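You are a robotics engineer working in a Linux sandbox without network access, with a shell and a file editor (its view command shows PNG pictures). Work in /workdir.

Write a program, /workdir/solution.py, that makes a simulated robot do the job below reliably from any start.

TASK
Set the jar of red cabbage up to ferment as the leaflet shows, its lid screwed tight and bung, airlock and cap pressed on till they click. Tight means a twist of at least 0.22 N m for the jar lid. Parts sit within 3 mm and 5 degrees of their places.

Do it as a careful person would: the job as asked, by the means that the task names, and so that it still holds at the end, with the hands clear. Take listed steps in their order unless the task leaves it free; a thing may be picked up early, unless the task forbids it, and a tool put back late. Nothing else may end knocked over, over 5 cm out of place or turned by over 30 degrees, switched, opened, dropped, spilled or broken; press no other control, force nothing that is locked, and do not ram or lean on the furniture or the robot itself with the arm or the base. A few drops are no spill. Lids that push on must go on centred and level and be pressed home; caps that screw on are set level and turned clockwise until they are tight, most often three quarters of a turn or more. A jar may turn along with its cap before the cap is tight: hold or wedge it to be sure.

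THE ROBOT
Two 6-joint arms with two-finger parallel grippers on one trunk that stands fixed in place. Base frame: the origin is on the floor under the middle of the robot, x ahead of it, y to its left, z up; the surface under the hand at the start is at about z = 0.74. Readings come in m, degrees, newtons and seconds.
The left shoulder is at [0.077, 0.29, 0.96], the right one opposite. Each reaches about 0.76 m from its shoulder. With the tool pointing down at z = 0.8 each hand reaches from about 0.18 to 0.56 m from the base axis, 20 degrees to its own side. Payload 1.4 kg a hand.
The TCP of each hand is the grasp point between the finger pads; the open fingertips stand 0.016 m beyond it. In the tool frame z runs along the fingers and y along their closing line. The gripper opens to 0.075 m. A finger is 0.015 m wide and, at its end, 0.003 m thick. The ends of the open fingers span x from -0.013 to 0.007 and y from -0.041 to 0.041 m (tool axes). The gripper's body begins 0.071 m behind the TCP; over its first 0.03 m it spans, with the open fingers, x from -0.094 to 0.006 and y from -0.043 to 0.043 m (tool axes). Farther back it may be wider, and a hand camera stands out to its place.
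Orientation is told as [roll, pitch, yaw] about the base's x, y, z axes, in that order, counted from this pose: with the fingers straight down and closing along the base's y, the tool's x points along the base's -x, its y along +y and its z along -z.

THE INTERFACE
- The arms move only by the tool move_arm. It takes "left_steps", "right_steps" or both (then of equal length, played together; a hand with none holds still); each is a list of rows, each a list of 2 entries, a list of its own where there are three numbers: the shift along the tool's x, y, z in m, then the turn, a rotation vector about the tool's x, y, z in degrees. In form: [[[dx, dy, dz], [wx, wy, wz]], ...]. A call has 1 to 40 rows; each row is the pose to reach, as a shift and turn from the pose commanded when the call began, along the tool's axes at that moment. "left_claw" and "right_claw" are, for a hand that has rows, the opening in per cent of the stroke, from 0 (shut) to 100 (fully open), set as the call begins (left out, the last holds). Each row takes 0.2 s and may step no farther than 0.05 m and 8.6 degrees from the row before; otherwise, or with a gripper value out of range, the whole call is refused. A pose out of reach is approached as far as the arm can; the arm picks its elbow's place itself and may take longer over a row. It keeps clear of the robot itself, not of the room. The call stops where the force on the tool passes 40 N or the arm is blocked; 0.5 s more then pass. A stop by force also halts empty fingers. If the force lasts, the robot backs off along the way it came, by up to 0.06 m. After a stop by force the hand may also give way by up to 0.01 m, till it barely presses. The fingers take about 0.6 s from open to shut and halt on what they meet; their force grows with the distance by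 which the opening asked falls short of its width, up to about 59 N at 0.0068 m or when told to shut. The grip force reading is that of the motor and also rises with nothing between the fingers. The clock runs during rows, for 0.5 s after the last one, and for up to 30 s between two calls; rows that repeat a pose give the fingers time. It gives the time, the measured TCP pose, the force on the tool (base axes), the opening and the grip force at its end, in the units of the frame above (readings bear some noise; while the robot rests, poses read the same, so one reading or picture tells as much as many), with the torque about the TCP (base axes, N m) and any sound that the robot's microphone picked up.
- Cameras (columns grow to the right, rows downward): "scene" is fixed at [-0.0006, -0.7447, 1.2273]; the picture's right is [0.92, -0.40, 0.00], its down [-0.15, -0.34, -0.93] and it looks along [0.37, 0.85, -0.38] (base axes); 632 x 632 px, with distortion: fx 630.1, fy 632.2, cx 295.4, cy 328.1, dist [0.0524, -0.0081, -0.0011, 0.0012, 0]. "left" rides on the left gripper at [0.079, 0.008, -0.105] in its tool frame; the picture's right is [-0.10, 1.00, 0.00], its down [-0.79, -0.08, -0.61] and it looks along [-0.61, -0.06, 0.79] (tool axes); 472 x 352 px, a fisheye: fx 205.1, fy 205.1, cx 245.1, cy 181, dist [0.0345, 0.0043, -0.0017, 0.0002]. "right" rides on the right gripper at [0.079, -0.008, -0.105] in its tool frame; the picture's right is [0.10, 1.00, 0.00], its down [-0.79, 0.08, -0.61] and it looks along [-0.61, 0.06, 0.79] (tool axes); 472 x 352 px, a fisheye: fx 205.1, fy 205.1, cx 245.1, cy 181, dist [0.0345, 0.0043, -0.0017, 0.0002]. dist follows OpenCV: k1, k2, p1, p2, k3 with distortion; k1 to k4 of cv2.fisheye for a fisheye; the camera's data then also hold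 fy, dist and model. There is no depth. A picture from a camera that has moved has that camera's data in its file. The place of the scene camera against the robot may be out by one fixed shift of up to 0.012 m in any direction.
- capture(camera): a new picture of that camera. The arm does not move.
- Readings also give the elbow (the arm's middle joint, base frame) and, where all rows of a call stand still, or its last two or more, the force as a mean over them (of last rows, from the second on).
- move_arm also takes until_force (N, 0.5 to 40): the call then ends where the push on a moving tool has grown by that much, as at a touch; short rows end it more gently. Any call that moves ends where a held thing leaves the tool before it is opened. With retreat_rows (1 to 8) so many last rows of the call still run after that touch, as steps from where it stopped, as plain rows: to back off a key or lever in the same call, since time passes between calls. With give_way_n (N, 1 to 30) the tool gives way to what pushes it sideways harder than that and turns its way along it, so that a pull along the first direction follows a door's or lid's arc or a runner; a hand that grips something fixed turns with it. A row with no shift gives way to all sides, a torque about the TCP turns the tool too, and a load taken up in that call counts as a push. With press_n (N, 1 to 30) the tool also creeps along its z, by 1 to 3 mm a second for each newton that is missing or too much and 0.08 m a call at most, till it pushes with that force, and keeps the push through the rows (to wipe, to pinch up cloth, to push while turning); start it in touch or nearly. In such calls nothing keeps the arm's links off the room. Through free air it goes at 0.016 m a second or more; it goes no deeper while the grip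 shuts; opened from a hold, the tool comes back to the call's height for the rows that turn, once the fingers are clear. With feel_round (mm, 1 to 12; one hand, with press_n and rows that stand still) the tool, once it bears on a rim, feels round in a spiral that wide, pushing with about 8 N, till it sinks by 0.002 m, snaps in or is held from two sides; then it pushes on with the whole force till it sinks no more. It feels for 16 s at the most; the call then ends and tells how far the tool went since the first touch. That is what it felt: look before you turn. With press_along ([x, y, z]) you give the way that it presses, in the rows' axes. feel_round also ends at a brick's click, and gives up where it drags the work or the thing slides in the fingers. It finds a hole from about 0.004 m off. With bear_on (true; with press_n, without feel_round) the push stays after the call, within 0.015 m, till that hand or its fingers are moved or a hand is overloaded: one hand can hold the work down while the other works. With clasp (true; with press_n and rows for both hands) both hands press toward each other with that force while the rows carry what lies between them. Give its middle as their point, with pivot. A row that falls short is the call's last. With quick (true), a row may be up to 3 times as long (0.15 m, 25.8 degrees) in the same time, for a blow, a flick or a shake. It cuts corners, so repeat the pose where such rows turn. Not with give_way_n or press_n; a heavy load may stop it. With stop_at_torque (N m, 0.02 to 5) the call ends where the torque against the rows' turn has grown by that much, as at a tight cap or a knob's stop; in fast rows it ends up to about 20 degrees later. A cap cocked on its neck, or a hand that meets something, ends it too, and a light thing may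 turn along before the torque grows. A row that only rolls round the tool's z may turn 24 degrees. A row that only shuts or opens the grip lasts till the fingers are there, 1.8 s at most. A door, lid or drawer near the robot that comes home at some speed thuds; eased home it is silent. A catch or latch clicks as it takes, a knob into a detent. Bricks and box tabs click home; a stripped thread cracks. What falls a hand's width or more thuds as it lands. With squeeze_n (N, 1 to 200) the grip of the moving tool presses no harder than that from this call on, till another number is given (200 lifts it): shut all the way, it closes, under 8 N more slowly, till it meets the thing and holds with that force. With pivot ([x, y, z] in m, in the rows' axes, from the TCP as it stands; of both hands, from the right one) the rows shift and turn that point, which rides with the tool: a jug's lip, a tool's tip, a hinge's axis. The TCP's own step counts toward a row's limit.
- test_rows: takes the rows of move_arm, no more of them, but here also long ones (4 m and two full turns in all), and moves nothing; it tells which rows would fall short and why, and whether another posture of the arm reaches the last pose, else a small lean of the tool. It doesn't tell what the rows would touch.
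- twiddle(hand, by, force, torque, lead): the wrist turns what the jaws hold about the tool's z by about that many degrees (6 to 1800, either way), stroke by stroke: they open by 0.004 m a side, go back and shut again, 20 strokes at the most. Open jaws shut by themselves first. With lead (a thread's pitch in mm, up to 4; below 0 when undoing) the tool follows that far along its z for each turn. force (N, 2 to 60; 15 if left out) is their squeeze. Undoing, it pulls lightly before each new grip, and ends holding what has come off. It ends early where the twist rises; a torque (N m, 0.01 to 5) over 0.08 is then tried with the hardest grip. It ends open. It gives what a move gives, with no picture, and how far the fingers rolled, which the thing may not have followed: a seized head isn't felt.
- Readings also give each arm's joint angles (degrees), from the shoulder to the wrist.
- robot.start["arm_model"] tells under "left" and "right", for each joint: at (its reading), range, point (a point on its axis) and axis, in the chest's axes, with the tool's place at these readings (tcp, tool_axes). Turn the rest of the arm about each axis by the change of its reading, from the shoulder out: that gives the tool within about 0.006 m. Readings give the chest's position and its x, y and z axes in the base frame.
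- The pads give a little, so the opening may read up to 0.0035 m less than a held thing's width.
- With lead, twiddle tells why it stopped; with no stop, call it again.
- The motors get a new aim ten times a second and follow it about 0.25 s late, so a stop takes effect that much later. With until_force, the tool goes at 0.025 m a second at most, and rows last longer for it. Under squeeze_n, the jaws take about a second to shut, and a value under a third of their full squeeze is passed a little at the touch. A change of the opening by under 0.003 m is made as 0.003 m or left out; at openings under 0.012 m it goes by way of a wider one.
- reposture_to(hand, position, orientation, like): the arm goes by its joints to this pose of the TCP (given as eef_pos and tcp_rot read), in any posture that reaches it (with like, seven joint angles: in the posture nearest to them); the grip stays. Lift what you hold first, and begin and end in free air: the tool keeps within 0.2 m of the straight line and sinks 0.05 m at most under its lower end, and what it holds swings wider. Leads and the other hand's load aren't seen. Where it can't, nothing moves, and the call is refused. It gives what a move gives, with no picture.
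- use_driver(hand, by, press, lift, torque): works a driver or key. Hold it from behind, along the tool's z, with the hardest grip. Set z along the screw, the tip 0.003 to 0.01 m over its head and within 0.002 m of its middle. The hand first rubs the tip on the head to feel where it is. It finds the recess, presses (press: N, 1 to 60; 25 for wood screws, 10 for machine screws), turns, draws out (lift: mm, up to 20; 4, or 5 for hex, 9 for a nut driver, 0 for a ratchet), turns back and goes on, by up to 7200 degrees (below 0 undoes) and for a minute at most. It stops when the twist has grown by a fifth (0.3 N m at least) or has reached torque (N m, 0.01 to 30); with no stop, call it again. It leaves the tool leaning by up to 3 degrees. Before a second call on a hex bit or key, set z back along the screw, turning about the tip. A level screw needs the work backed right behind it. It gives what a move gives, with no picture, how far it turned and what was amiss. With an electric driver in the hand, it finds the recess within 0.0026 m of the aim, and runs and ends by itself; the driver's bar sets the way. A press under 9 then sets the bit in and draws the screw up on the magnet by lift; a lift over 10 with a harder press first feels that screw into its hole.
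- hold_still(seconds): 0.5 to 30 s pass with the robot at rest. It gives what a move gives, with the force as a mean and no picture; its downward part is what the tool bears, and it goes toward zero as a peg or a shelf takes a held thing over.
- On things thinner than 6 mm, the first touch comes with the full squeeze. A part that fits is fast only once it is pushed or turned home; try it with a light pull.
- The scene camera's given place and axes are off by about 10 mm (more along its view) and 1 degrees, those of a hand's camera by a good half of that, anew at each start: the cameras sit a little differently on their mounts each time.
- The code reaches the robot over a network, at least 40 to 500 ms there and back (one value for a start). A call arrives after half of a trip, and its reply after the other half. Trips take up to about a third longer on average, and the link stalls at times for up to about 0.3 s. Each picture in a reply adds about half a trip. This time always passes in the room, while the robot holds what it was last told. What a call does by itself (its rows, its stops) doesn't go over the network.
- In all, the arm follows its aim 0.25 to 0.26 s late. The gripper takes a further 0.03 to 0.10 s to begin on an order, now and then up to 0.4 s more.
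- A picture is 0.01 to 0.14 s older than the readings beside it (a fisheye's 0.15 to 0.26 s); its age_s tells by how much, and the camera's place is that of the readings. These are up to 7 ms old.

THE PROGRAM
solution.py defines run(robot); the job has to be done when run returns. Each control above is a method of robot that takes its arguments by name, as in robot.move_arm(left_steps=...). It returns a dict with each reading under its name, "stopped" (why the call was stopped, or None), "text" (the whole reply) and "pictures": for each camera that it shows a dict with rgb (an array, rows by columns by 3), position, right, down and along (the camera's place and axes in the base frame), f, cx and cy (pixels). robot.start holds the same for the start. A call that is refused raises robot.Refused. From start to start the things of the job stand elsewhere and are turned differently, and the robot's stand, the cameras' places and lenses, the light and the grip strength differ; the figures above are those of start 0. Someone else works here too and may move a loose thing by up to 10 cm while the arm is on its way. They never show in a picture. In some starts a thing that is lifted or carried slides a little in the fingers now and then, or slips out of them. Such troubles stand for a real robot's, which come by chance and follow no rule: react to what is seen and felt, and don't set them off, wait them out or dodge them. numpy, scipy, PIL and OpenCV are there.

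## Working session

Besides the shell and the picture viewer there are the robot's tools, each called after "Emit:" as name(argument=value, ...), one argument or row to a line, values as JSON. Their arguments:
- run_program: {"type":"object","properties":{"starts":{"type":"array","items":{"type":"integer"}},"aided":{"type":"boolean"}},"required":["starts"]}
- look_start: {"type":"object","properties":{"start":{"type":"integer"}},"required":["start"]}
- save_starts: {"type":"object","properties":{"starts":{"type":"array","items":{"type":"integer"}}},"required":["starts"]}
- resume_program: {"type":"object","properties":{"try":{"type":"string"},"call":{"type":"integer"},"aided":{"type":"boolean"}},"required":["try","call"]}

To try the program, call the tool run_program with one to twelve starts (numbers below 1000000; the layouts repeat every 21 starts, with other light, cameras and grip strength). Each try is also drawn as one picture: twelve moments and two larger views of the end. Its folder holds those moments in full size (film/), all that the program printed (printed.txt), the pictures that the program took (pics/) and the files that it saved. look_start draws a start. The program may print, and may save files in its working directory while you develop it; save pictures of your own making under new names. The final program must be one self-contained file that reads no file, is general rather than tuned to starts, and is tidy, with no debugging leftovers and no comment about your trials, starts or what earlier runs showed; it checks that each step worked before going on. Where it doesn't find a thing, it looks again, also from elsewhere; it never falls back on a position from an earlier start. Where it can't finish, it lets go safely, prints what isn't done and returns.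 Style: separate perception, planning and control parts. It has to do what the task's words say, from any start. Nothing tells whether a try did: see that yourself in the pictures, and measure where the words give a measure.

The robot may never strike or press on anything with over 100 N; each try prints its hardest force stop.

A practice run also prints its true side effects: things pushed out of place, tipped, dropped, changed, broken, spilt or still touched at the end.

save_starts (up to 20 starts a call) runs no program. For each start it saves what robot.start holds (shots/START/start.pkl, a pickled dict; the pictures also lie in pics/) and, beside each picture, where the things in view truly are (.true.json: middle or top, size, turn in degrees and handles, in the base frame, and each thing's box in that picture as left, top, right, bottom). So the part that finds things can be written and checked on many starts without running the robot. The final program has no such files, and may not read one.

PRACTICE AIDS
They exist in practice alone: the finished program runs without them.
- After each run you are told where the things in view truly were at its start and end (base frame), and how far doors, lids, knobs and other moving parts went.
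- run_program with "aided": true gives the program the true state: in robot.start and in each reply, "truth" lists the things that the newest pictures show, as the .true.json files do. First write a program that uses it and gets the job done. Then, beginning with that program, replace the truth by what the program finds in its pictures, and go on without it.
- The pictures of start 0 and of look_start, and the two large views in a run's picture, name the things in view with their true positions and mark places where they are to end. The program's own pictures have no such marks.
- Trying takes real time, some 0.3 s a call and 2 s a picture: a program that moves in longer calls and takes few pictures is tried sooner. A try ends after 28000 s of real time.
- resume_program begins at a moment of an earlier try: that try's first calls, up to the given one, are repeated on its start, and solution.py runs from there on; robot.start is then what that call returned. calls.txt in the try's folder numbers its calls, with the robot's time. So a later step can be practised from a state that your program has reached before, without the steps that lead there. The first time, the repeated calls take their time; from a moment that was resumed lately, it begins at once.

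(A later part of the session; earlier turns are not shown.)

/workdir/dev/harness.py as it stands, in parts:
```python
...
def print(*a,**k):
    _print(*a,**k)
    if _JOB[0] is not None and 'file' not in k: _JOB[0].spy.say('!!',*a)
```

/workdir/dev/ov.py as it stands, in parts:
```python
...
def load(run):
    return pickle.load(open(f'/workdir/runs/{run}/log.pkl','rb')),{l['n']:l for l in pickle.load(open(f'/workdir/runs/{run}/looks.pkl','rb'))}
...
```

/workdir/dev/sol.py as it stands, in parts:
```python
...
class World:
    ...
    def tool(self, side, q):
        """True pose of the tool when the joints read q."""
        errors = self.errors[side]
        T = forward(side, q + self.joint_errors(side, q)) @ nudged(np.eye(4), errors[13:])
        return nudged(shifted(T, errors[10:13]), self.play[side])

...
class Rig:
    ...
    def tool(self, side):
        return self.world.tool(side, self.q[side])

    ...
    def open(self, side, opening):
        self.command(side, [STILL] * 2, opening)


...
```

Emit:
run_program(
  starts=[104,97,86,90,96,85,101,89,94,99,84,87],
  aided=true,
)

```text
start 104: the program ran to its end; ended at 832 s after 454 calls; force stops 0; side effects: none; picture: runs/036_start104/film.png
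truly, at the start (base frame, m): pickling jar middle [0.391, 0.002, 0.815], turned 71.0 degrees; pressing grid middle [0.493, 0.173, 0.763], turned 122.0 degrees; pickle weight middle [0.212, 0.096, 0.748], turned -161.0 degrees; pickle weight middle [0.196, 0.227, 0.748], turned -180.0 degrees; airlock float middle [0.604, -0.12, 0.758], turned 93.0 degrees; jar lid middle [0.147, 0.514, 0.756], turned -136.0 degrees; rubber bung middle [0.388, 0.193, 0.755], turned 102.0 degrees; airlock middle [0.497, -0.106, 0.757], turned -51.0 degrees; airlock cap middle [0.551, 0.099, 0.748], turned 0.0 degrees; leaflet middle [0.541, 0.405, 0.873], turned -56.0 degrees; airlock stand middle [0.56, -0.016, 0.752], turned -50.0 degrees
truly, at the end (base frame, m): pickling jar middle [0.391, 0.004, 0.815], turned 69.0 degrees; pressing grid middle [0.39, 0.004, 0.863], turned 91.0 degrees; pickle weight middle [0.391, 0.005, 0.868], turned -72.0 degrees; pickle weight middle [0.39, 0.005, 0.852], turned 70.0 degrees; airlock float middle [0.393, 0.005, 0.956], turned 117.0 degrees; jar lid middle [0.391, 0.004, 0.895], turned 44.0 degrees; rubber bung middle [0.391, 0.004, 0.912], turned 83.0 degrees; airlock middle [0.391, 0.004, 0.945], turned 21.0 degrees; airlock cap middle [0.391, 0.004, 0.98], turned -20.0 degrees; leaflet middle [0.541, 0.405, 0.873], turned -56.0 degrees

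start 97: the program ran to its end; ended at 1015 s after 711 calls; force stops 0; side effects: none; picture: runs/036_start97/film.png
truly, at the start (base frame, m): pickling jar middle [0.38, 0.05, 0.815], turned 150.0 degrees; pressing grid middle [0.521, 0.168, 0.763], turned -156.0 degrees; pickle weight middle [0.785, 0.253, 0.748], turned 175.0 degrees; pickle weight middle [0.568, -0.007, 0.748], turned -146.0 degrees; airlock float middle [0.221, -0.223, 0.758], turned 164.0 degrees; jar lid middle [0.69, 0.066, 0.756], turned 172.0 degrees; rubber bung middle [0.342, -0.384, 0.755], turned -138.0 degrees; airlock middle [0.509, -0.184, 0.757], turned 152.0 degrees; airlock cap middle [0.472, -0.064, 0.748], turned 143.0 degrees; airlock stand middle [0.385, -0.216, 0.752], turned -135.0 degrees
truly, at the end (base frame, m): pickling jar middle [0.379, 0.051, 0.815], turned 150.0 degrees; pressing grid middle [0.379, 0.052, 0.863], turned -172.0 degrees; pickle weight middle [0.379, 0.052, 0.868], turned 138.0 degrees; pickle weight middle [0.38, 0.053, 0.852], turned -131.0 degrees; airlock float middle [0.378, 0.051, 0.956], turned -115.0 degrees; jar lid middle [0.379, 0.051, 0.895], turned 154.0 degrees; rubber bung middle [0.379, 0.051, 0.912], turned -66.0 degrees; airlock middle [0.379, 0.051, 0.945], turned 163.0 degrees; airlock cap middle [0.379, 0.051, 0.98], turned 147.0 degrees; cactus middle [0.355, -0.679, 0.82], turned 179.0 degrees; airlock stand middle [0.385, -0.216, 0.752], turned -135.0 degrees
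Fitting the airlock: the airlock doesn't go in.
Fitting the float: the float isn't where it was.
Fitting the cap: the cap isn't where it was.

start 86: the program ran to its end; ended at 946 s after 513 calls; force stops 0; side effects: none; picture: runs/036_start86/film.png
truly, at the start (base frame, m): pickling jar middle [0.576, 0.021, 0.815], turned 118.0 degrees; pressing grid middle [0.401, 0.294, 0.763], turned 165.0 degrees; pickle weight middle [0.414, -0.046, 0.748], turned -150.0 degrees; pickle weight middle [0.529, 0.333, 0.748], turned 67.0 degrees; airlock float middle [0.422, -0.165, 0.758], turned 132.0 degrees; jar lid middle [0.421, 0.54, 0.756], turned -12.0 degrees; rubber bung middle [0.316, -0.176, 0.755], turned -66.0 degrees; airlock middle [0.512, 0.225, 0.757], turned 66.0 degrees; airlock cap middle [0.382, -0.287, 0.748], turned 167.0 degrees; airlock stand middle [0.525, -0.13, 0.752], turned -90.0 degrees
truly, at the end (base frame, m): pickling jar middle [0.575, 0.021, 0.815], turned 117.0 degrees; pressing grid middle [0.575, 0.021, 0.863], turned 144.0 degrees; pickle weight middle [0.575, 0.021, 0.852], turned -130.0 degrees; pickle weight middle [0.576, 0.021, 0.868], turned 46.0 degrees; airlock float middle [0.574, 0.02, 0.956], turned 162.0 degrees; jar lid middle [0.575, 0.021, 0.895], turned -69.0 degrees; rubber bung middle [0.575, 0.021, 0.912], turned -25.0 degrees; airlock middle [0.575, 0.021, 0.945], turned 144.0 degrees; airlock cap middle [0.575, 0.021, 0.98], turned -162.0 degrees

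start 90: the program ran to its end; ended at 993 s after 529 calls; force stops 0; side effects: none; picture: runs/036_start90/film.png
truly, at the start (base frame, m): pickling jar middle [0.518, -0.192, 0.815], turned -92.0 degrees; pressing grid middle [0.649, 0.401, 0.763], turned 160.0 degrees; pickle weight middle [0.45, 0.094, 0.748], turned -146.0 degrees; pickle weight middle [0.54, 0.199, 0.748], turned -46.0 degrees; airlock float middle [0.63, 0.004, 0.758], turned -166.0 degrees; jar lid middle [0.499, 0.345, 0.756], turned -67.0 degrees; rubber bung middle [0.421, -0.329, 0.755], turned 20.0 degrees; airlock middle [0.454, -0.044, 0.757], turned 110.0 degrees; airlock cap middle [0.53, -0.008, 0.748], turned 152.0 degrees; airlock stand middle [0.625, -0.18, 0.752], turned -90.0 degrees
truly, at the end (base frame, m): pickling jar middle [0.517, -0.19, 0.815], turned -103.0 degrees; pressing grid middle [0.516, -0.19, 0.863], turned 119.0 degrees; pickle weight middle [0.516, -0.19, 0.852], turned 172.0 degrees; pickle weight middle [0.516, -0.19, 0.868], turned -105.0 degrees; airlock float middle [0.517, -0.189, 0.956], turned 174.0 degrees; jar lid middle [0.517, -0.19, 0.895], turned -130.0 degrees; rubber bung middle [0.517, -0.19, 0.912], turned 30.0 degrees; airlock middle [0.517, -0.19, 0.945], turned -171.0 degrees; airlock cap middle [0.517, -0.19, 0.98], turned 133.0 degrees
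Fitting the weight 2: the weight 2 can't be fitted as it was held.
Fitting the weight 2: the weight 2 isn't where it was.

start 96: the program ran to its end; ended at 812 s after 564 calls; force stops 0; side effects: none; picture: runs/036_start96/film.png
truly, at the start (base frame, m): pickling jar middle [0.512, 0.078, 0.815], turned 105.0 degrees; pressing grid middle [0.434, 0.31, 0.763], turned 11.0 degrees; pickle weight middle [0.453, 0.2, 0.748], turned -101.0 degrees; pickle weight middle [0.624, 0.454, 0.748], turned 35.0 degrees; airlock float middle [0.457, -0.214, 0.758], turned -101.0 degrees; jar lid middle [0.48, 0.49, 0.756], turned 174.0 degrees; rubber bung middle [0.369, 0.072, 0.755], turned 146.0 degrees; airlock middle [0.645, -0.011, 0.757], turned 97.0 degrees; airlock cap middle [0.447, -0.079, 0.748], turned 27.0 degrees; airlock stand middle [0.575, -0.13, 0.752], turned -90.0 degrees
truly, at the end (base frame, m): pickling jar middle [0.512, 0.078, 0.815], turned 105.0 degrees; pressing grid middle [0.512, 0.078, 0.863], turned -15.0 degrees; pickle weight middle [0.511, 0.078, 0.852], turned -67.0 degrees; pickle weight middle [0.513, 0.078, 0.868], turned -10.0 degrees; airlock float middle [0.51, 0.079, 0.956], turned -76.0 degrees; jar lid middle [0.512, 0.078, 0.895], turned 119.0 degrees; rubber bung middle [0.512, 0.078, 0.912], turned 141.0 degrees; airlock middle [0.512, 0.078, 0.945], turned 169.0 degrees; airlock cap middle [0.512, 0.078, 0.98], turned 48.0 degrees

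start 85: the program ran to its end; ended at 753 s after 508 calls; force stops 0; side effects: none; picture: runs/036_start85/film.png
truly, at the start (base frame, m): pickling jar middle [0.519, 0.081, 0.815], turned 148.0 degrees; pressing grid middle [0.459, -0.084, 0.763], turned -57.0 degrees; pickle weight middle [0.677, -0.022, 0.748], turned 45.0 degrees; pickle weight middle [0.564, 0.232, 0.748], turned -61.0 degrees; airlock float middle [0.51, -0.193, 0.758], turned 45.0 degrees; jar lid middle [0.729, 0.321, 0.756], turned -73.0 degrees; rubber bung middle [0.274, -0.047, 0.755], turned 47.0 degrees; airlock middle [0.464, -0.254, 0.757], turned -158.0 degrees; airlock cap middle [0.285, -0.234, 0.748], turned -170.0 degrees; airlock stand middle [0.385, -0.216, 0.752], turned -135.0 degrees; leaflet middle [0.665, -0.274, 0.873], turned -136.0 degrees
truly, at the end (base frame, m): pickling jar middle [0.519, 0.081, 0.815], turned 148.0 degrees; pressing grid middle [0.519, 0.081, 0.863], turned -43.0 degrees; pickle weight middle [0.519, 0.08, 0.868], turned 64.0 degrees; pickle weight middle [0.518, 0.081, 0.852], turned -76.0 degrees; airlock float middle [0.518, 0.081, 0.956], turned 70.0 degrees; jar lid middle [0.519, 0.081, 0.895], turned -98.0 degrees; rubber bung middle [0.519, 0.081, 0.912], turned 81.0 degrees; airlock middle [0.519, 0.081, 0.945], turned 162.0 degrees; airlock cap middle [0.519, 0.081, 0.98], turned -135.0 degrees; cactus middle [0.355, -0.679, 0.82], turned 179.0 degrees; airlock stand middle [0.385, -0.216, 0.752], turned -135.0 degrees

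start 101: the program ran to its end; ended at 750 s after 459 calls; force stops 0; side effects: none; picture: runs/036_start101/film.png
truly, at the start (base frame, m): pickling jar middle [0.46, 0.193, 0.815], turned 132.0 degrees; pressing grid middle [0.8, 0.25, 0.763], turned -63.0 degrees; pickle weight middle [0.658, 0.186, 0.748], turned 130.0 degrees; pickle weight middle [0.629, 0.099, 0.748], turned -152.0 degrees; airlock float middle [0.277, 0.0, 0.758], turned -53.0 degrees; jar lid middle [0.749, 0.42, 0.756], turned 84.0 degrees; rubber bung middle [0.268, -0.081, 0.755], turned 151.0 degrees; airlock middle [0.496, 0.033, 0.757], turned -153.0 degrees; airlock cap middle [0.34, 0.092, 0.748], turned -28.0 degrees; airlock stand middle [0.385, -0.145, 0.752], turned -135.0 degrees
truly, at the end (base frame, m): pickling jar middle [0.46, 0.193, 0.815], turned 130.0 degrees; pressing grid middle [0.458, 0.194, 0.863], turned -80.0 degrees; pickle weight middle [0.458, 0.195, 0.852], turned 155.0 degrees; pickle weight middle [0.459, 0.194, 0.868], turned -178.0 degrees; airlock float middle [0.459, 0.193, 0.956], turned -8.0 degrees; jar lid middle [0.46, 0.193, 0.895], turned 58.0 degrees; rubber bung middle [0.46, 0.193, 0.912], turned -158.0 degrees; airlock middle [0.46, 0.193, 0.945], turned -130.0 degrees; airlock cap middle [0.46, 0.193, 0.98], turned -3.0 degrees; cactus middle [0.354, -0.609, 0.82], turned 179.0 degrees

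start 89: the program ran to its end; ended at 908 s after 535 calls; force stops 0; side effects: none; picture: runs/036_start89/film.png
truly, at the start (base frame, m): pickling jar middle [0.554, 0.067, 0.815], turned -150.0 degrees; pressing grid middle [0.43, 0.221, 0.763], turned -107.0 degrees; pickle weight middle [0.578, 0.206, 0.748], turned -27.0 degrees; pickle weight middle [0.395, 0.098, 0.748], turned -40.0 degrees; airlock float middle [0.456, -0.154, 0.758], turned -88.0 degrees; jar lid middle [0.526, 0.43, 0.756], turned -150.0 degrees; rubber bung middle [0.481, -0.315, 0.755], turned 139.0 degrees; airlock middle [0.629, -0.088, 0.757], turned -40.0 degrees; airlock cap middle [0.422, -0.018, 0.748], turned -106.0 degrees; airlock stand middle [0.575, -0.13, 0.752], turned -90.0 degrees
truly, at the end (base frame, m): pickling jar middle [0.553, 0.066, 0.815], turned -151.0 degrees; pressing grid middle [0.553, 0.067, 0.863], turned -123.0 degrees; pickle weight middle [0.552, 0.067, 0.868], turned -42.0 degrees; pickle weight middle [0.552, 0.066, 0.852], turned -36.0 degrees; airlock float middle [0.553, 0.067, 0.956], turned -73.0 degrees; jar lid middle [0.553, 0.066, 0.895], turned 166.0 degrees; rubber bung middle [0.553, 0.066, 0.912], turned 177.0 degrees; airlock middle [0.553, 0.066, 0.945], turned -149.0 degrees; airlock cap middle [0.553, 0.066, 0.98], turned -90.0 degrees

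start 94: the program ran to its end; ended at 812 s after 546 calls; force stops 0; side effects: none; picture: runs/036_start94/film.png
truly, at the start (base frame, m): pickling jar middle [0.535, -0.02, 0.815], turned -90.0 degrees; pressing grid middle [0.434, 0.218, 0.763], turned 111.0 degrees; pickle weight middle [0.392, -0.056, 0.748], turned 147.0 degrees; pickle weight middle [0.539, 0.138, 0.748], turned 32.0 degrees; airlock float middle [0.508, -0.119, 0.758], turned -62.0 degrees; jar lid middle [0.474, 0.363, 0.756], turned 16.0 degrees; rubber bung middle [0.496, -0.241, 0.755], turned -103.0 degrees; airlock middle [0.536, -0.345, 0.757], turned -98.0 degrees; airlock cap middle [0.567, -0.116, 0.748], turned 1.0 degrees; airlock stand middle [0.575, -0.23, 0.752], turned -90.0 degrees
truly, at the end (base frame, m): pickling jar middle [0.532, -0.021, 0.815], turned -100.0 degrees; pressing grid middle [0.532, -0.022, 0.863], turned 76.0 degrees; pickle weight middle [0.531, -0.021, 0.852], turned 137.0 degrees; airlock float middle [0.531, -0.02, 0.956], turned -74.0 degrees; jar lid middle [0.532, -0.021, 0.895], turned -39.0 degrees; rubber bung middle [0.532, -0.021, 0.912], turned -81.0 degrees; airlock middle [0.532, -0.021, 0.945], turned -150.0 degrees; airlock cap middle [0.532, -0.021, 0.98], turned -54.0 degrees

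start 99: the program ran to its end; ended at 821 s after 458 calls; force stops 0; side effects: none; picture: runs/036_start99/film.png
truly, at the start (base frame, m): pickling jar middle [0.515, 0.226, 0.815], turned 26.0 degrees; pressing grid middle [0.287, 0.354, 0.763], turned 179.0 degrees; pickle weight middle [0.381, 0.312, 0.748], turned 147.0 degrees; pickle weight middle [0.569, 0.409, 0.748], turned 168.0 degrees; airlock float middle [0.48, 0.066, 0.758], turned 93.0 degrees; jar lid middle [0.412, 0.48, 0.756], turned 64.0 degrees; rubber bung middle [0.613, 0.034, 0.755], turned -33.0 degrees; airlock middle [0.369, 0.066, 0.757], turned -171.0 degrees; airlock cap middle [0.254, -0.028, 0.748], turned 178.0 degrees; airlock stand middle [0.475, -0.03, 0.752], turned -90.0 degrees
truly, at the end (base frame, m): pickling jar middle [0.516, 0.227, 0.815], turned 24.0 degrees; pressing grid middle [0.515, 0.227, 0.863], turned 117.0 degrees; pickle weight middle [0.514, 0.227, 0.852], turned 153.0 degrees; pickle weight middle [0.516, 0.227, 0.868], turned 146.0 degrees; airlock float middle [0.517, 0.228, 0.956], turned 115.0 degrees; jar lid middle [0.516, 0.227, 0.895], turned 23.0 degrees; rubber bung middle [0.516, 0.227, 0.912], turned -13.0 degrees; airlock middle [0.516, 0.227, 0.945], turned 109.0 degrees; airlock cap middle [0.516, 0.227, 0.98], turned -120.0 degrees

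start 84: the program ran to its end; ended at 1577 s after 1298 calls; force stops 0; side effects: none; picture: runs/036_start84/film.png
truly, at the start (base frame, m): pickling jar middle [0.513, 0.074, 0.815], turned 56.0 degrees; pressing grid middle [0.319, 0.179, 0.763], turned -15.0 degrees; pickle weight middle [0.341, 0.293, 0.748], turned 13.0 degrees; pickle weight middle [0.535, 0.238, 0.748], turned 48.0 degrees; airlock float middle [0.246, 0.07, 0.758], turned -41.0 degrees; jar lid middle [0.524, 0.382, 0.756], turned 165.0 degrees; rubber bung middle [0.426, -0.287, 0.755], turned -81.0 degrees; airlock middle [0.37, 0.044, 0.757], turned -75.0 degrees; airlock cap middle [0.349, -0.17, 0.748], turned -6.0 degrees; airlock stand middle [0.475, -0.08, 0.752], turned -90.0 degrees
truly, at the end (base frame, m): pickling jar middle [0.512, 0.074, 0.815], turned 53.0 degrees; pressing grid middle [0.51, 0.074, 0.863], turned -7.0 degrees; pickle weight middle [0.51, 0.075, 0.852], turned -20.0 degrees; pickle weight middle [0.51, 0.075, 0.868], turned 20.0 degrees; airlock float middle [0.511, 0.074, 0.956], turned 19.0 degrees; jar lid middle [0.512, 0.074, 0.895], turned 127.0 degrees; rubber bung middle [0.512, 0.074, 0.912], turned -37.0 degrees; airlock middle [0.512, 0.074, 0.945], turned 156.0 degrees; airlock cap middle [0.418, -0.078, 0.748], turned -53.0 degrees
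Fitting the cap: the left arm was stopped: stopped in row 6 (left hand): the held thing left the tool; the commanded pose is now the measured one.
Fitting the cap: the cap doesn't go in.
Fitting the cap: the left arm didn't get where it should.
Fitting the cap: the cap doesn't go in.
Fitting the cap: the cap doesn't go in.
Fitting the cap: the cap doesn't go in.
Fitting the cap: the cap doesn't go in.
GAVE UP the cap could not be fitted

start 87: the program ran to its end; ended at 965 s after 594 calls; force stops 0; side effects: none; picture: runs/036_start87/film.png
truly, at the start (base frame, m): pickling jar middle [0.618, 0.075, 0.815], turned -15.0 degrees; pressing grid middle [0.358, 0.093, 0.763], turned 58.0 degrees; pickle weight middle [0.444, 0.023, 0.748], turned 36.0 degrees; pickle weight middle [0.478, 0.196, 0.748], turned -151.0 degrees; airlock float middle [0.212, -0.263, 0.758], turned -147.0 degrees; jar lid middle [0.58, 0.297, 0.756], turned 28.0 degrees; rubber bung middle [0.5, -0.072, 0.755], turned -124.0 degrees; airlock middle [0.48, -0.275, 0.757], turned -25.0 degrees; airlock cap middle [0.342, -0.22, 0.748], turned -119.0 degrees; airlock stand middle [0.385, -0.145, 0.752], turned -135.0 degrees
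truly, at the end (base frame, m): pickling jar middle [0.615, 0.077, 0.815], turned -20.0 degrees; pressing grid middle [0.616, 0.079, 0.863], turned 68.0 degrees; pickle weight middle [0.616, 0.079, 0.868], turned 45.0 degrees; pickle weight middle [0.616, 0.078, 0.852], turned -162.0 degrees; airlock float middle [0.614, 0.077, 0.956], turned 168.0 degrees; jar lid middle [0.615, 0.077, 0.895], turned -3.0 degrees; rubber bung middle [0.615, 0.077, 0.912], turned -107.0 degrees; airlock middle [0.615, 0.077, 0.945], turned -150.0 degrees; airlock cap middle [0.615, 0.077, 0.98], turned -125.0 degrees; cactus middle [0.355, -0.609, 0.82], turned 179.0 degrees
Fitting the float: the left arm was stopped: stopped in row 16 (left hand): the held thing left the tool; the commanded pose is now the measured one.
```

```bash
cd /workdir; awk '/===== cap/{f=1} f{print}' runs/036_start84/trace.txt | cut -c1-230 | grep -v "capture" | head -70; python3 - <<'E'
import pickle
log=pickle.load(open('/workdir/runs/036_start84/log.pkl','rb'));last=None
for n,(nm,kw,r) in enumerate(log):
    for x in r.get('truth',[]):
        if x['name']=='airlock cap' and n>430:
            k=(tuple(round(v,2) for v in x['centre']),x['tilt']//20)
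            if k!=last: print(n,x['centre'],x['tilt'],x.get('foot_top_z'));last=k
E
```

```text
===== cap
-- grasp cap left
#426 t631 move r n23 d[ 107.7  -62.1 -489.5]  -> p[ 223.8 -496.7 1063.8] F[ 0.4 -0.7  0.6] M[0.02, 0.01, 0.01] w74.5 g0  
#427 t635 move l n17 d[ 215.2 -281.7  154.2] {'left_claw': 77.33} -> p[ 344.1 -169.8  798.3] F[-0.7  0.6  0.2] M[0.04, 0.01, -0.02] w58.0 g0  
   seen l.cap:134/134
#429 t637 move l n4 d[10.6  1.  20.6]  -> p[ 346.4 -173.4  775.3] F[-1.1  1.5  0.8] M[0.0, 0.01, 0.01] w58.0 g0  
   seen l.cap:136/149
#431 t638 move l n3 d[6.7 0.3 9. ]  -> p[ 347.2 -173.   764.7] F[-0.1 -0.1  0.9] M[0.0, 0.0, -0.01] w58.0 g0  
#432 t641 move l n3 d[0. 0. 0.] {'squeeze_n': 20, 'left_claw': 0.0} -> p[ 347.4 -173.   763.4] F[-0.1  0.2  0.5] M[-0.02, -0.01, -0.06] w40.4 g17  
#433 t643 move l n6 d[-21.3  -0.5 -28.9]  -> p[ 347.4 -172.4  799.3] F[-0.1  0.4 -0.9] M[0.0, -0.01, 0.04] w40.4 g17  
   slid [-0.8  0.  -0.6] 0.0
   seen l.cap:70/121
   held cap true[-161. -243.   44.] tilt0 est[-161.6 -247.1   46.2] tilt0.5 err[-0.6 -4.1  2.2] inhand [-0.1 -0.1  6.2] sd [1.2 0.2 2.1]
-- bring cap
#435 t645 move l n15 d[ -16.6  225.7 -325.9]  -> p[436.3 -66.3 927.6] F[ 1.4 -0.9  0.6] M[0.05, 0.04, -0.02] w22.5 g0 STOP stopped in row 6 (left hand): the held thing left the tool; the commanded pose is now the measured one {'he
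!! Fitting the cap: the left arm was stopped: stopped in row 6 (left hand): the held thing left the tool; the commanded pose is now the measured one.
-- recover
#436 t646 move l n3 d[ 0.  0. -0.]  -> p[436.3 -66.  927.4] F[-0.2  0.3 -0.1] M[-0.02, -0.05, -0.01] w0.0 g22  
#437 t648 move l n2 d[0. 0. 0.] {'left_claw': 21.33} -> p[436.3 -66.1 927.5] F[0.1 0.1 0.1] M[0.02, 0.01, -0.01] w16.1 g0  
#438 t649 move r n3 d[-0.5 -0.3 -1.5]  -> p[ 223.9 -497.6 1064.6] F[-0.8  0.8 -1.1] M[-0.01, -0.03, -0.02] w74.5 g0  
-- scan
#439 t652 move l n12 d[ 146.2    2.9 -248.2] {'left_claw': 100.0} -> p[ 249.5  123.  1039.9] F[ 0.7 -0.9  0.9] M[-0.01, 0.01, 0.0] w75.0 g0  
#441 t654 move l n9 d[-58.4  76.4  -2. ] {'left_claw': 100.0} -> p[ 345.   114.9 1051.4] F[-1.2  0.5 -0.7] M[0.01, -0.01, -0.03] w75.0 g0  
#443 t658 move l n11 d[-108.8   88.4   25.4] {'left_claw': 100.0} -> p[ 478.1  163.4 1060.2] F[0.  0.1 0.1] M[-0.02, -0.04, -0.01] w75.0 g0  
#445 t661 move l n16 d[ 15.3 177.3  13.7] {'left_claw': 100.0} -> p[ 379.4  312.8 1039. ] F[ 1.5 -0.1  1. ] M[0.05, 0.02, 0.0] w75.0 g0  
#447 t664 move l n12 d[101.5  48.1 -29.2] {'left_claw': 100.0} -> p[ 302.2  396.5 1039.6] F[1.1 0.5 1.1] M[0.0, 0.0, 0.01] w75.0 g0  
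#449 t667 move l n9 d[-75.  156.1  16.9] {'left_claw': 100.0} -> p[ 268.   566.4 1039.1] F[-1.1 -0.8 -1. ] M[0.01, 0.05, -0.02] w75.0 g0  
#451 t670 move l n11 d[51.1 72.2 -3.8] {'left_claw': 100.0} -> p[ 185.2  594.2 1030.2] F[0.4 0.6 0.7] M[0.05, 0.0, 0.0] w75.0 g0  
#453 t672 move l n9 d[ 90.6 -36.  -51.9]  -> p[ 224.4  496.1 1061.4] F[0.7 0.6 0.5] M[0.0, -0.01, 0.01] w75.0 g0  
#454 t677 move r n19 d[265.2 261.5 -47.5] {'right_claw': 100.0} -> p[ 248.3 -124.7 1040.4] F[0.3 0.7 0.4] M[0.01, 0.03, -0.05] w74.5 g0  
#456 t679 move r n9 d[-59.2 -76.6  -1.5] {'right_claw': 100.0} -> p[ 344.8 -114.3 1050.2] F[-0.6 -0.7 -1.1] M[-0.01, 0.0, -0.01] w74.5 g0  
#458 t682 move r n11 d[-108.9  -88.8   24.7] {'right_claw': 100.0} -> p[ 479.5 -164.3 1060.4] F[0.2 0.1 0.3] M[0.0, -0.01, 0.02] w74.5 g0  
#460 t686 move r n16 d[  16.2 -177.2   13.4] {'right_claw': 100.0} -> p[ 379.1 -309.5 1041.4] F[0.9 0.  0.6] M[0.0, 0.01, 0.01] w74.5 g0  
#462 t689 move r n12 d[102.3 -49.7 -28.3] {'right_claw': 100.0} -> p[ 300.2 -397.1 1039.8] F[ 0.9 -0.2  0.8] M[0.02, 0.0, 0.02] w74.5 g0  
#464 t692 move r n9 d[ -75.7 -155.2   16.9] {'right_claw': 100.0} -> p[ 269.  -568.7 1042.5] F[-1.   1.2 -0.8] M[-0.01, -0.01, -0.01] w74.5 g0  
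#466 t695 move r n11 d[ 52.4 -71.7  -2.3] {'right_claw': 100.0} -> p[ 185.8 -595.5 1028.9] F[ 0.5 -1.2  0.7] M[0.0, -0.04, -0.02] w74.5 g0  
#468 t698 move r n9 d[ 91.   35.6 -52.7]  -> p[ 222.7 -496.1 1060.2] F[ 0.9 -0.8  0.8] M[0.01, 0.04, 0.0] w74.5 g0  
-- grasp cap left
#469 t711 move l n40 d[ 369.4 -493.1  171.8] {'left_claw': 77.33} -> p[405.7 -58.6 799.9] F[ 0.2 -0.5  0.3] M[-0.03, 0.0, 0.01] w57.0 g0  
   seen l.cab:63/206 l.jar:73/98 l.lid:116/160 l.bung:29/37 l.cap:133/136 l.airlock:47/62
#471 t713 move l n5 d[14.2 -1.2 19.1]  -> p[403.4 -60.2 775.6] F[-0.1  0.6  0.8] M[0.05, 0.01, 0.01] w57.0 g0  
   seen l.cab:62/197 l.jar:77/96 l.lid:67/129 l.bung:27/34 l.cap:108/143 l.airlock:36/39
#473 t714 move l n4 d[ 7.3 -1.7 10. ]  -> p[402.5 -62.1 762.3] F[-0.5  0.6  0.5] M[-0.03, 0.03, -0.01] w57.0 g0  
#474 t717 move l n3 d[0. 0. 0.] {'squeeze_n': 20, 'left_claw': 0.0} -> p[403.8 -62.6 762.8] F[-0.3  0.5  1. ] M[0.01, 0.05, 0.01] w40.6 g16  
#475 t719 move l n6 d[-22.4  -1.  -29.3]  -> p[403.5 -61.9 798. ] F[-0.2 -0.3 -1.1] M[0.01, -0.01, -0.01] w40.6 g16  
   seen l.cab:76/201 l.jar:73/98 l.lid:117/166 l.bung:26/37 l.cap:69/119 l.airlock:45/61
   held cap true[-106. -132.   43.] tilt180 est[-105.7 -133.8   43.7] tilt0.3 err[ 0.3 -1.8  0.7] inhand [ 0.9 -0.2  6.3] sd [1.1 0.2 1.8]
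-- bring cap
#477 t723 move l n15 d[-155.9  161.2 -226.5]  -> p[ 446.7  101.6 1066.3] F[-0.  -0.2 -1.2] M[0.03, 0.0, 0.02] w40.6 g16  
   seen l.cab:18/68 l.jar:1/48 l.lid:105/114 l.bung:16/22 l.cap:91/117 l.airlock:30/74
   held cap true[-65.  29. 313.] tilt180 est[-62.9  28.5 315. ] tilt0.6 err[ 2.1 -0.5  2. ] inhand [ 0.8 -0.1  6.6] sd [1.  0.2 1.7]
#479 t725 move l n6 d[-33.7   3.6  72.2]  -> p[ 511.5   73.8 1028.3] F[-2.4  1.2 -1.5] M[0.02, -0.03, -0.01] w40.6 g16  
#480 t730 move r n22 d[203.6 468.  -37. ] {'right_claw': 100.0} -> p[ 451.3  -35.9 1044.7] F[0.3 0.4 0.5] M[-0.01, 0.0, -0.02] w74.5 g0  
   seen l.cab:2/22 l.lid:101/105 l.bung:12/24 l.cap:96/117 l.airlock:39/101 r.cab:20/40 r.lid:146/162 r.bung:17/25 r.cap:76/104 r.airlock:80/104
   held cap true[  0.   1. 275.] tilt179 est[  1.6   0.8 276.8] tilt0.9 err[ 1.6 -0.2  1.8] inhand [ 1.2 -0.1  6. ] sd [0.5 0.1 0.8]
-- enter cap
#483 t732 move l n4 d[11.6 -0.2 15.1]  -> p[ 509.3   73.4 1007.9] F[ 2.7 -1.1  0.6] M[-0.02, -0.04, 0.0] w40.6 g17  
#484 t733 move l n3 d[-0.6  0.1 -0.3]  -> p[ 510.6   73.8 1009.6] F[-1.5  0.5 -1.1] M[-0.03, -0.02, -0.02] w40.6 g16  
#485 t734 move l n3 d[ 0.3 -0.4  0.2]  -> p[ 509.5   73.8 1007.8] F[ 1.7 -0.6  0.7] M[0.0, 0.0, 0.02] w40.6 g16  
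#486 t735 move l n3 d[-0.6 -0.1 -0.3]  -> p[ 510.    73.7 1009. ] F[ 1.4 -0.5  0.1] M[-0.04, 0.06, 0.01] w40.6 g16  
   seen l.cab:8/30 l.lid:108/111 l.bung:15/28 l.cap:94/117 l.airlock:20/78 r.cab:19/43 r.lid:137/160 r.bung:17/25 r.cap:55/71 r.airlock:56/84
   held cap true[ -1.   2. 255.] tilt179 est[  0.2   1.7 257.1] tilt0.5 err[ 1.2 -0.3  2.1] inhand [ 1.2 -0.1  6. ] sd [0.4 0.1 0.6]
#489 t737 move l n3 d[-1. -1. -0.]  -> p[ 510.9   73.2 1010.6] F[-1.7  0.9 -0.7] M[0.0, 0.02, 0.0] w40.6 g16  
#490 t738 move l n3 d[ 0.4 -0.6  0.4]  -> p[ 509.7   72.7 1009.1] F[ 1.2 -0.6  0.4] M[0.04, -0.01, 0.01] w40.6 g16  
#491 t740 move l n3 d[-0.4 -0.1  0. ]  -> p[ 509.7   72.7 1009.1] F[ 0.7 -0.3  0.4] M[0.02, 0.03, -0.03] w40.6 g16  
#492 t741 move l n3 d[-0.4 -0.1  0. ]  -> p[ 510.2   72.1 1010.6] F[-1.1  0.4 -0.7] M[0.01, -0.01, 0.02] w40.6 g16  
   seen l.cab:5/28 l.lid:104/108 l.bung:16/26 l.cap:94/119 l.airlock:21/79 r.cab:26/43 r.lid:141/160 r.bung:17/25 r.cap:62/77 r.airlock:59/104
   held cap true[  0.   1. 257.] tilt179 est[  0.7   0.1 259.1] tilt0.2 err[ 0.7 -0.9  2.1] inhand [ 1.3 -0.1  6. ] sd [0.3 0.1 0.5]
#495 t743 move l n6 d[6.9 0.1 8.6]  -> p[ 510.9   71.4 1005.5] F[-0.9  0.9  8.7] M[0.01, 0.14, -0.04] w40.6 g15  
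   seen l.cab:5/27 l.lid:105/110 l.bung:18/27 l.cap:91/119 l.airlock:19/79 r.cab:19/43 r.lid:146/162 r.bung:17/25 r.cap:58/73 r.airlock:55/77
431 [0.349, -0.17, 0.748] 0 [0.74, 0.756]
433 [0.35, -0.169, 0.784] 0 [0.776, 0.792]
474 [0.406, -0.058, 0.748] 180 [0.74, 0.756]
475 [0.405, -0.058, 0.783] 180 [0.774, 0.791]
477 [0.446, 0.103, 1.053] 180 [1.045, 1.061]
479 [0.511, 0.075, 1.015] 179 [1.006, 1.023]
483 [0.509, 0.076, 0.994] 179 [0.986, 1.002]
484 [0.51, 0.075, 0.996] 180 [0.988, 1.004]
485 [0.509, 0.076, 0.994] 179 [0.986, 1.002]
489 [0.511, 0.075, 0.997] 179 [0.989, 1.005]
490 [0.51, 0.075, 0.995] 179 [0.987, 1.004]
492 [0.511, 0.075, 0.997] 179 [0.989, 1.005]
495 [0.511, 0.074, 0.993] 180 [0.985, 1.002]
498 [0.511, 0.074, 0.995] 179 [0.987, 1.003]
499 [0.51, 0.074, 0.993] 180 [0.985, 1.002]
500 [0.51, 0.074, 0.993] 179 [0.985, 1.002]
504 [0.51, 0.074, 0.993] 180 [0.985, 1.001]
507 [0.508, 0.075, 0.994] 179 [0.985, 1.002]
518 [0.512, 0.074, 0.993] 180 [0.985, 1.002]
519 [0.512, 0.074, 0.994] 179 [0.986, 1.003]
525 [0.509, 0.074, 0.996] 180 [0.988, 1.004]
530 [0.508, 0.072, 0.993] 180 [0.985, 1.001]
534 [0.509, 0.072, 0.997] 180 [0.988, 1.005]
537 [0.508, 0.074, 0.995] 180 [0.987, 1.003]
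540 [0.509, 0.074, 0.996] 180 [0.988, 1.004]
543 [0.511, 0.072, 0.993] 180 [0.985, 1.001]
546 [0.511, 0.072, 0.996] 179 [0.988, 1.005]
547 [0.512, 0.072, 0.994] 179 [0.986, 1.003]
552 [0.51, 0.073, 0.996] 180 [0.988, 1.005]
555 [0.51, 0.074, 0.995] 179 [0.986, 1.003]
557 [0.511, 0.073, 0.996] 179 [0.987, 1.004]
562 [0.515, 0.072, 0.993] 180 [0.985, 1.001]
565 [0.516, 0.072, 0.996] 179 [0.988, 1.004]
566 [0.51, 0.076, 0.994] 179 [0.985, 1.002]
576 [0.508, 0.076, 0.996] 180 [0.988, 1.004]
577 [0.508, 0.076, 0.994] 180 [0.986, 1.003]
580 [0.51, 0.075, 0.993] 180 [0.985, 1.001]
583 [0.509, 0.075, 0.997] 179 [0.988, 1.005]
585 [0.51, 0.075, 0.995] 179 [0.986, 1.003]
592 [0.512, 0.075, 0.995] 180 [0.987, 1.004]
595 [0.515, 0.073, 0.993] 180 [0.985, 1.001]
598 [0.514, 0.075, 0.995] 179 [0.986, 1.003]
606 [0.512, 0.071, 0.993] 180 [0.985, 1.001]
609 [0.509, 0.072, 0.994] 179 [0.986, 1.003]
610 [0.508, 0.072, 1.035] 179 [1.027, 1.044]
611 [0.407, -0.06, 0.781] 174 [0.77, 0.792]
613 [0.407, -0.061, 0.753] 179 [0.745, 0.762]
614 [0.409, -0.063, 0.748] 180 [0.74, 0.756]
630 [0.408, -0.062, 0.783] 180 [0.775, 0.791]
632 [0.447, 0.106, 1.053] 180 [1.045, 1.061]
634 [0.508, 0.073, 1.015] 179 [1.007, 1.023]
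638 [0.508, 0.073, 0.996] 179 [0.988, 1.005]
639 [0.509, 0.073, 0.995] 179 [0.987, 1.004]
640 [0.51, 0.073, 0.997] 180 [0.988, 1.005]
641 [0.509, 0.073, 0.995] 179 [0.987, 1.003]
644 [0.51, 0.074, 0.994] 180 [0.986, 1.003]
650 [0.512, 0.074, 0.995] 179 [0.986, 1.003]
655 [0.509, 0.076, 0.995] 179 [0.987, 1.004]
656 [0.509, 0.075, 0.997] 179 [0.989, 1.006]
660 [0.511, 0.073, 0.993] 179 [0.985, 1.002]
669 [0.511, 0.077, 0.994] 179 [0.985, 1.003]
671 [0.512, 0.076, 0.996] 179 [0.988, 1.005]
672 [0.511, 0.077, 0.995] 179 [0.986, 1.003]
673 [0.512, 0.077, 0.996] 179 [0.988, 1.005]
676 [0.513, 0.075, 0.993] 179 [0.985, 1.002]
679 [0.513, 0.075, 0.997] 179 [0.988, 1.005]
680 [0.512, 0.073, 0.994] 179 [0.985, 1.002]
690 [0.51, 0.073, 0.996] 179 [0.988, 1.005]
693 [0.511, 0.071, 0.993] 179 [0.985, 1.002]
698 [0.512, 0.071, 0.994] 180 [0.986, 1.002]
710 [0.513, 0.073, 0.997] 179 [0.989, 1.006]
711 [0.51, 0.075, 0.994] 179 [0.985, 1.002]
716 [0.51, 0.074, 0.993] 180 [0.985, 1.001]
719 [0.509, 0.075, 0.994] 179 [0.985, 1.002]
724 [0.513, 0.074, 0.996] 179 [0.987, 1.004]
730 [0.515, 0.073, 0.993] 180 [0.985, 1.002]
733 [0.514, 0.073, 0.994] 179 [0.985, 1.002]
752 [0.512, 0.07, 0.997] 179 [0.989, 1.005]
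753 [0.511, 0.071, 1.035] 179 [1.027, 1.044]
754 [0.391, -0.018, 0.796] 172 [0.784, 0.808]
759 [0.449, 0.107, 1.046] 176 [1.036, 1.055]
761 [0.509, 0.073, 1.015] 179 [1.006, 1.024]
765 [0.51, 0.073, 0.995] 179 [0.987, 1.003]
767 [0.511, 0.074, 0.997] 179 [0.988, 1.005]
768 [0.51, 0.074, 0.995] 179 [0.986, 1.003]
783 [0.513, 0.073, 0.993] 180 [0.985, 1.002]
786 [0.513, 0.073, 0.996] 180 [0.988, 1.004]
787 [0.511, 0.074, 0.993] 179 [0.985, 1.002]
791 [0.508, 0.076, 0.994] 179 [0.985, 1.002]
794 [0.511, 0.075, 0.997] 180 [0.989, 1.005]
797 [0.513, 0.075, 0.993] 180 [0.985, 1.001]
800 [0.512, 0.076, 0.995] 179 [0.987, 1.003]
801 [0.51, 0.075, 0.994] 179 [0.986, 1.003]
808 [0.512, 0.071, 0.993] 180 [0.985, 1.001]
811 [0.511, 0.071, 0.995] 179 [0.987, 1.004]
818 [0.511, 0.073, 0.993] 180 [0.985, 1.002]
821 [0.515, 0.071, 0.993] 180 [0.985, 1.001]
824 [0.514, 0.072, 0.994] 180 [0.986, 1.002]
825 [0.51, 0.074, 0.994] 179 [0.985, 1.002]
829 [0.506, 0.076, 0.994] 179 [0.985, 1.002]
833 [0.508, 0.076, 0.996] 179 [0.988, 1.004]
836 [0.509, 0.076, 0.995] 179 [0.987, 1.003]
839 [0.512, 0.073, 0.994] 179 [0.985, 1.002]
842 [0.51, 0.075, 0.995] 180 [0.987, 1.003]
843 [0.51, 0.074, 0.994] 179 [0.985, 1.002]
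848 [0.512, 0.075, 0.996] 179 [0.987, 1.004]
851 [0.516, 0.072, 0.993] 180 [0.985, 1.001]
854 [0.515, 0.074, 0.994] 179 [0.985, 1.002]
855 [0.512, 0.074, 0.994] 178 [0.985, 1.003]
863 [0.512, 0.071, 0.993] 180 [0.985, 1.002]
866 [0.51, 0.072, 0.996] 179 [0.987, 1.004]
867 [0.508, 0.071, 1.035] 179 [1.027, 1.044]
868 [0.408, -0.062, 0.784] 179 [0.776, 0.792]
870 [0.406, -0.063, 0.752] 179 [0.744, 0.761]
871 [0.409, -0.066, 0.748] 180 [0.74, 0.756]
886 [0.407, -0.066, 0.781] 180 [0.773, 0.789]
888 [0.446, 0.107, 1.053] 179 [1.045, 1.061]
890 [0.509, 0.076, 1.013] 180 [1.005, 1.021]
894 [0.51, 0.075, 0.996] 180 [0.988, 1.004]
897 [0.51, 0.074, 0.995] 179 [0.986, 1.003]
898 [0.511, 0.074, 0.996] 179 [0.987, 1.004]
901 [0.512, 0.073, 0.993] 180 [0.985, 1.002]
904 [0.512, 0.073, 0.995] 179 [0.987, 1.003]
912 [0.507, 0.075, 0.995] 180 [0.987, 1.003]
913 [0.508, 0.074, 0.997] 179 [0.988, 1.005]
918 [0.508, 0.074, 0.995] 179 [0.987, 1.004]
922 [0.51, 0.073, 0.993] 180 [0.985, 1.001]
925 [0.509, 0.073, 0.995] 179 [0.987, 1.003]
929 [0.511, 0.076, 0.994] 179 [0.986, 1.002]
932 [0.514, 0.074, 0.993] 180 [0.985, 1.001]
935 [0.514, 0.075, 0.996] 179 [0.987, 1.004]
936 [0.512, 0.075, 0.993] 179 [0.985, 1.002]
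945 [0.508, 0.072, 0.993] 180 [0.985, 1.002]
947 [0.509, 0.071, 0.997] 180 [0.989, 1.005]
950 [0.508, 0.072, 0.994] 180 [0.986, 1.002]
952 [0.509, 0.072, 0.997] 180 [0.989, 1.005]
955 [0.511, 0.072, 0.993] 180 [0.985, 1.001]
958 [0.509, 0.073, 0.996] 179 [0.988, 1.005]
959 [0.51, 0.074, 0.995] 179 [0.987, 1.003]
960 [0.512, 0.073, 0.993] 180 [0.985, 1.002]
963 [0.517, 0.07, 0.993] 180 [0.985, 1.001]
966 [0.514, 0.072, 0.994] 179 [0.985, 1.002]
967 [0.51, 0.074, 0.993] 180 [0.985, 1.002]
970 [0.508, 0.076, 0.993] 180 [0.985, 1.002]
973 [0.508, 0.075, 0.993] 180 [0.985, 1.001]
976 [0.505, 0.077, 0.994] 179 [0.985, 1.002]
977 [0.51, 0.074, 0.994] 179 [0.985, 1.002]
984 [0.512, 0.076, 0.994] 179 [0.985, 1.002]
990 [0.513, 0.075, 0.995] 179 [0.987, 1.003]
993 [0.516, 0.073, 0.993] 180 [0.985, 1.001]
996 [0.515, 0.074, 0.996] 179 [0.987, 1.004]
997 [0.51, 0.074, 0.994] 178 [0.985, 1.002]
1004 [0.511, 0.071, 0.996] 180 [0.988, 1.004]
1005 [0.511, 0.071, 0.995] 180 [0.987, 1.003]
1011 [0.512, 0.07, 0.994] 179 [0.986, 1.003]
1012 [0.511, 0.07, 1.034] 179 [1.026, 1.043]
1013 [0.407, -0.064, 0.787] 178 [0.778, 0.796]
1015 [0.41, -0.067, 0.751] 178 [0.742, 0.76]
1017 [0.413, -0.07, 0.748] 180 [0.74, 0.756]
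1031 [0.412, -0.071, 0.783] 180 [0.775, 0.792]
1033 [0.448, 0.108, 1.051] 180 [1.043, 1.059]
1035 [0.508, 0.075, 1.015] 180 [1.006, 1.023]
1039 [0.51, 0.074, 0.998] 179 [0.989, 1.006]
1044 [0.514, 0.072, 0.993] 180 [0.985, 1.001]
1047 [0.513, 0.072, 0.995] 179 [0.986, 1.004]
1052 [0.511, 0.074, 0.993] 180 [0.985, 1.001]
1055 [0.508, 0.076, 0.995] 179 [0.987, 1.004]
1056 [0.51, 0.075, 0.993] 180 [0.985, 1.001]
1064 [0.512, 0.073, 0.995] 179 [0.987, 1.004]
1084 [0.51, 0.071, 0.996] 179 [0.988, 1.004]
1085 [0.511, 0.072, 0.994] 178 [0.985, 1.002]
1093 [0.512, 0.073, 0.996] 179 [0.988, 1.005]
1097 [0.517, 0.071, 0.993] 179 [0.985, 1.002]
1101 [0.51, 0.073, 0.993] 180 [0.985, 1.002]
1103 [0.507, 0.074, 0.995] 179 [0.986, 1.003]
1104 [0.506, 0.074, 0.993] 180 [0.985, 1.002]
1108 [0.508, 0.075, 0.996] 180 [0.988, 1.004]
1111 [0.511, 0.074, 0.993] 180 [0.985, 1.001]
1114 [0.51, 0.075, 0.995] 179 [0.986, 1.003]
1126 [0.516, 0.073, 0.993] 180 [0.985, 1.001]
1129 [0.514, 0.073, 0.997] 179 [0.989, 1.006]
1131 [0.51, 0.072, 0.995] 178 [0.986, 1.004]
1138 [0.51, 0.071, 0.996] 179 [0.988, 1.005]
1141 [0.514, 0.07, 0.993] 179 [0.985, 1.002]
1145 [0.513, 0.071, 1.032] 179 [1.024, 1.041]
1146 [0.412, -0.07, 0.783] 177 [0.773, 0.792]
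1148 [0.413, -0.071, 0.751] 177 [0.741, 0.76]
1149 [0.416, -0.075, 0.749] 178 [0.74, 0.757]
1150 [0.416, -0.075, 0.748] 180 [0.74, 0.756]
1163 [0.416, -0.077, 0.748] 180 [0.74, 0.756]
1164 [0.415, -0.077, 0.782] 180 [0.774, 0.79]
1166 [0.451, 0.104, 1.054] 179 [1.046, 1.062]
1168 [0.512, 0.074, 1.015] 180 [1.007, 1.023]
1172 [0.51, 0.075, 0.994] 180 [0.986, 1.003]
1175 [0.511, 0.074, 0.996] 179 [0.988, 1.004]
1178 [0.513, 0.072, 0.993] 180 [0.985, 1.001]
1181 [0.511, 0.073, 0.994] 179 [0.985, 1.002]
1189 [0.509, 0.074, 0.996] 179 [0.988, 1.004]
1192 [0.511, 0.072, 0.993] 179 [0.985, 1.002]
1200 [0.509, 0.075, 0.994] 180 [0.986, 1.002]
1201 [0.51, 0.076, 0.994] 180 [0.986, 1.002]
1202 [0.511, 0.075, 0.995] 179 [0.986, 1.003]
1205 [0.514, 0.074, 0.993] 180 [0.985, 1.002]
1208 [0.515, 0.075, 0.997] 179 [0.989, 1.005]
1209 [0.512, 0.076, 0.994] 179 [0.985, 1.002]
1210 [0.511, 0.075, 0.994] 179 [0.985, 1.002]
1215 [0.508, 0.073, 0.996] 180 [0.988, 1.004]
1219 [0.508, 0.072, 0.994] 180 [0.986, 1.002]
1232 [0.511, 0.072, 0.997] 179 [0.988, 1.005]
1233 [0.511, 0.073, 0.994] 179 [0.986, 1.002]
1238 [0.516, 0.07, 0.993] 179 [0.985, 1.002]
1241 [0.514, 0.072, 0.994] 179 [0.985, 1.002]
1246 [0.511, 0.074, 0.993] 180 [0.985, 1.001]
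1249 [0.507, 0.075, 0.994] 178 [0.985, 1.003]
1258 [0.511, 0.076, 0.995] 179 [0.987, 1.004]
1259 [0.513, 0.075, 0.996] 179 [0.988, 1.005]
1262 [0.515, 0.074, 0.993] 180 [0.985, 1.001]
1265 [0.513, 0.075, 0.994] 179 [0.986, 1.003]
1271 [0.51, 0.072, 0.994] 180 [0.985, 1.002]
1279 [0.511, 0.071, 0.994] 179 [0.985, 1.003]
1280 [0.51, 0.071, 1.03] 179 [1.021, 1.038]
1281 [0.414, -0.073, 0.786] 179 [0.778, 0.795]
1283 [0.414, -0.074, 0.753] 178 [0.744, 0.762]
1284 [0.417, -0.078, 0.748] 180 [0.74, 0.756]
```

```bash
cd /workdir; cat dev/drop.py; python3 - <<'E'
import pickle,glob,re,os
for d in sorted(glob.glob('/workdir/runs/0*')):
    if not os.path.exists(d+'/trace.txt'): continue
    t=open(d+'/trace.txt').read()
    if 'left the tool' not in t: continue
    if not os.path.exists(d+'/log.pkl'): print(d,'nolog');continue
    log=pickle.load(open(d+'/log.pkl','rb'))
    for m in re.finditer(r'#(\d+) t\d+ move (.) .*-> p\[(.*?)\].*left the tool.*\n!! Fitting the ([a-z]+)',t):
        n=int(m[1]);k=m[4];out=[]
        for nm,kw,r in log[n+1:n+45]:
            for x in r.get('truth',[]):
                if x['name'].endswith(k): out.append((x['centre'][2],x['tilt']))
        print(d[-12:],n,k,m[3],sorted(set(out),key=out.count)[-2:])
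E
```

```text
"""drop.py prefix... : how weights, grid and float move as they are let go"""
import sys,glob,re,pickle,numpy as np
sys.path.insert(0,'/workdir/dev')
from sol import *
NM={'weight':'pickle weight','float':'airlock float','grid':'pressing grid'}
for part in('grid','weight 1','weight 2','float'):
  print('==',part)
  for d in sorted(sum([glob.glob(f'/workdir/runs/{p}*') for p in sys.argv[1:]],[])):
    try: L=open(d+'/trace.txt').read().split('\n');log=pickle.load(open(d+'/log.pkl','rb'))
    except Exception: continue
    on=False
    for l in L:
        if l.startswith('-- enter '): on=l[9:].strip()==part;continue
        if l[:2] in('!!','=='): on=False
        m=on and re.match(r'#(\d+) t\d+ move (.) n2 .*claw',l)
        if not m: continue
        n=int(m.group(1));side='left' if m.group(2)=='l' else 'right';T=read_pose(log[n][2],side);R=rot_z(-(heading_of(T[:3,1])-np.pi/2))
        def pos(n,nm):
            tr=log[n][2].get('truth') or [];j=[np.array(x['centre']) for x in tr if x['name']=='pickling jar']
            c=[np.array(x['centre'])-j[0]*[1,1,0]-[0,0,.74] for x in tr if x['name']==nm and j]
            c=[x for x in c if length(x[:2])<.012]
            return R@max(c,key=lambda x:x[2])*1000 if c else np.full(3,np.nan)
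        k=NM[part.split()[0]];a,b=pos(n-1,k),pos(n+1,k);g0,g1=pos(n-1,NM['grid']),pos(n+1,NM['grid'])
        dh=R@(T[:3,3]-read_pose(log[n-3][2],side)[:3,3])*1000 if log[n-3][0]=='move_arm' else np.zeros(3)
        f=lambda v:'(%4.1f,%4.1f)'%tuple(v[:2])
        print('%-7s %s tilt%3.0f fall%3.0f from%s jump%s end%s grid%s>%s hand%s w%.1f'%(d.split('/')[-1].replace('start',''),side[0],angle_between(T[:3,2],-UP)/DEG,a[2]-b[2],f(a),f(b-a),f(b),f(g0),f(g1),f(dh),log[n-3][2][side+'_grip_width']*1000))
        on=False
/025_start13 188 lid 687.9  63.4 823.4 [(0.909, 0), (0.756, 0)]
/025_start13 430 airlock  490.6 -187.7  816.9 [(0.99, 2), (0.757, 90)]
/026_start17 30 grid 795.8 256.4 780.9 [(0.763, 0)]
/026_start17 201 lid 748.6 419.8 811.2 [(0.928, 1), (0.756, 0)]
s/028_start0 61 weight 340.8 291.3 796.8 [(0.917, 0), (0.748, 0)]
s/028_start0 121 weight 532.4 237.7 797.3 [(0.748, 0), (0.852, 0)]
/028_start11 72 weight 434.1 335.4 795.1 [(0.916, 1), (0.748, 0)]
s/028_start9 358 bung  332.1 -193.5  770.8 [(0.95, 89), (0.753, 68)]
s/033_start0 572 airlock 372.2  24.5 815.3 [(0.986, 0), (0.757, 90)]
/035_start67 84 weight 403.  -41.4 797.8 [(0.918, 0), (0.748, 0)]
/036_start84 435 cap 436.3 -66.3 927.6 [(0.783, 180), (1.053, 180)]
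/036_start87 475 float  526.1   17.3 1056.6 [(0.751, 90)]
```

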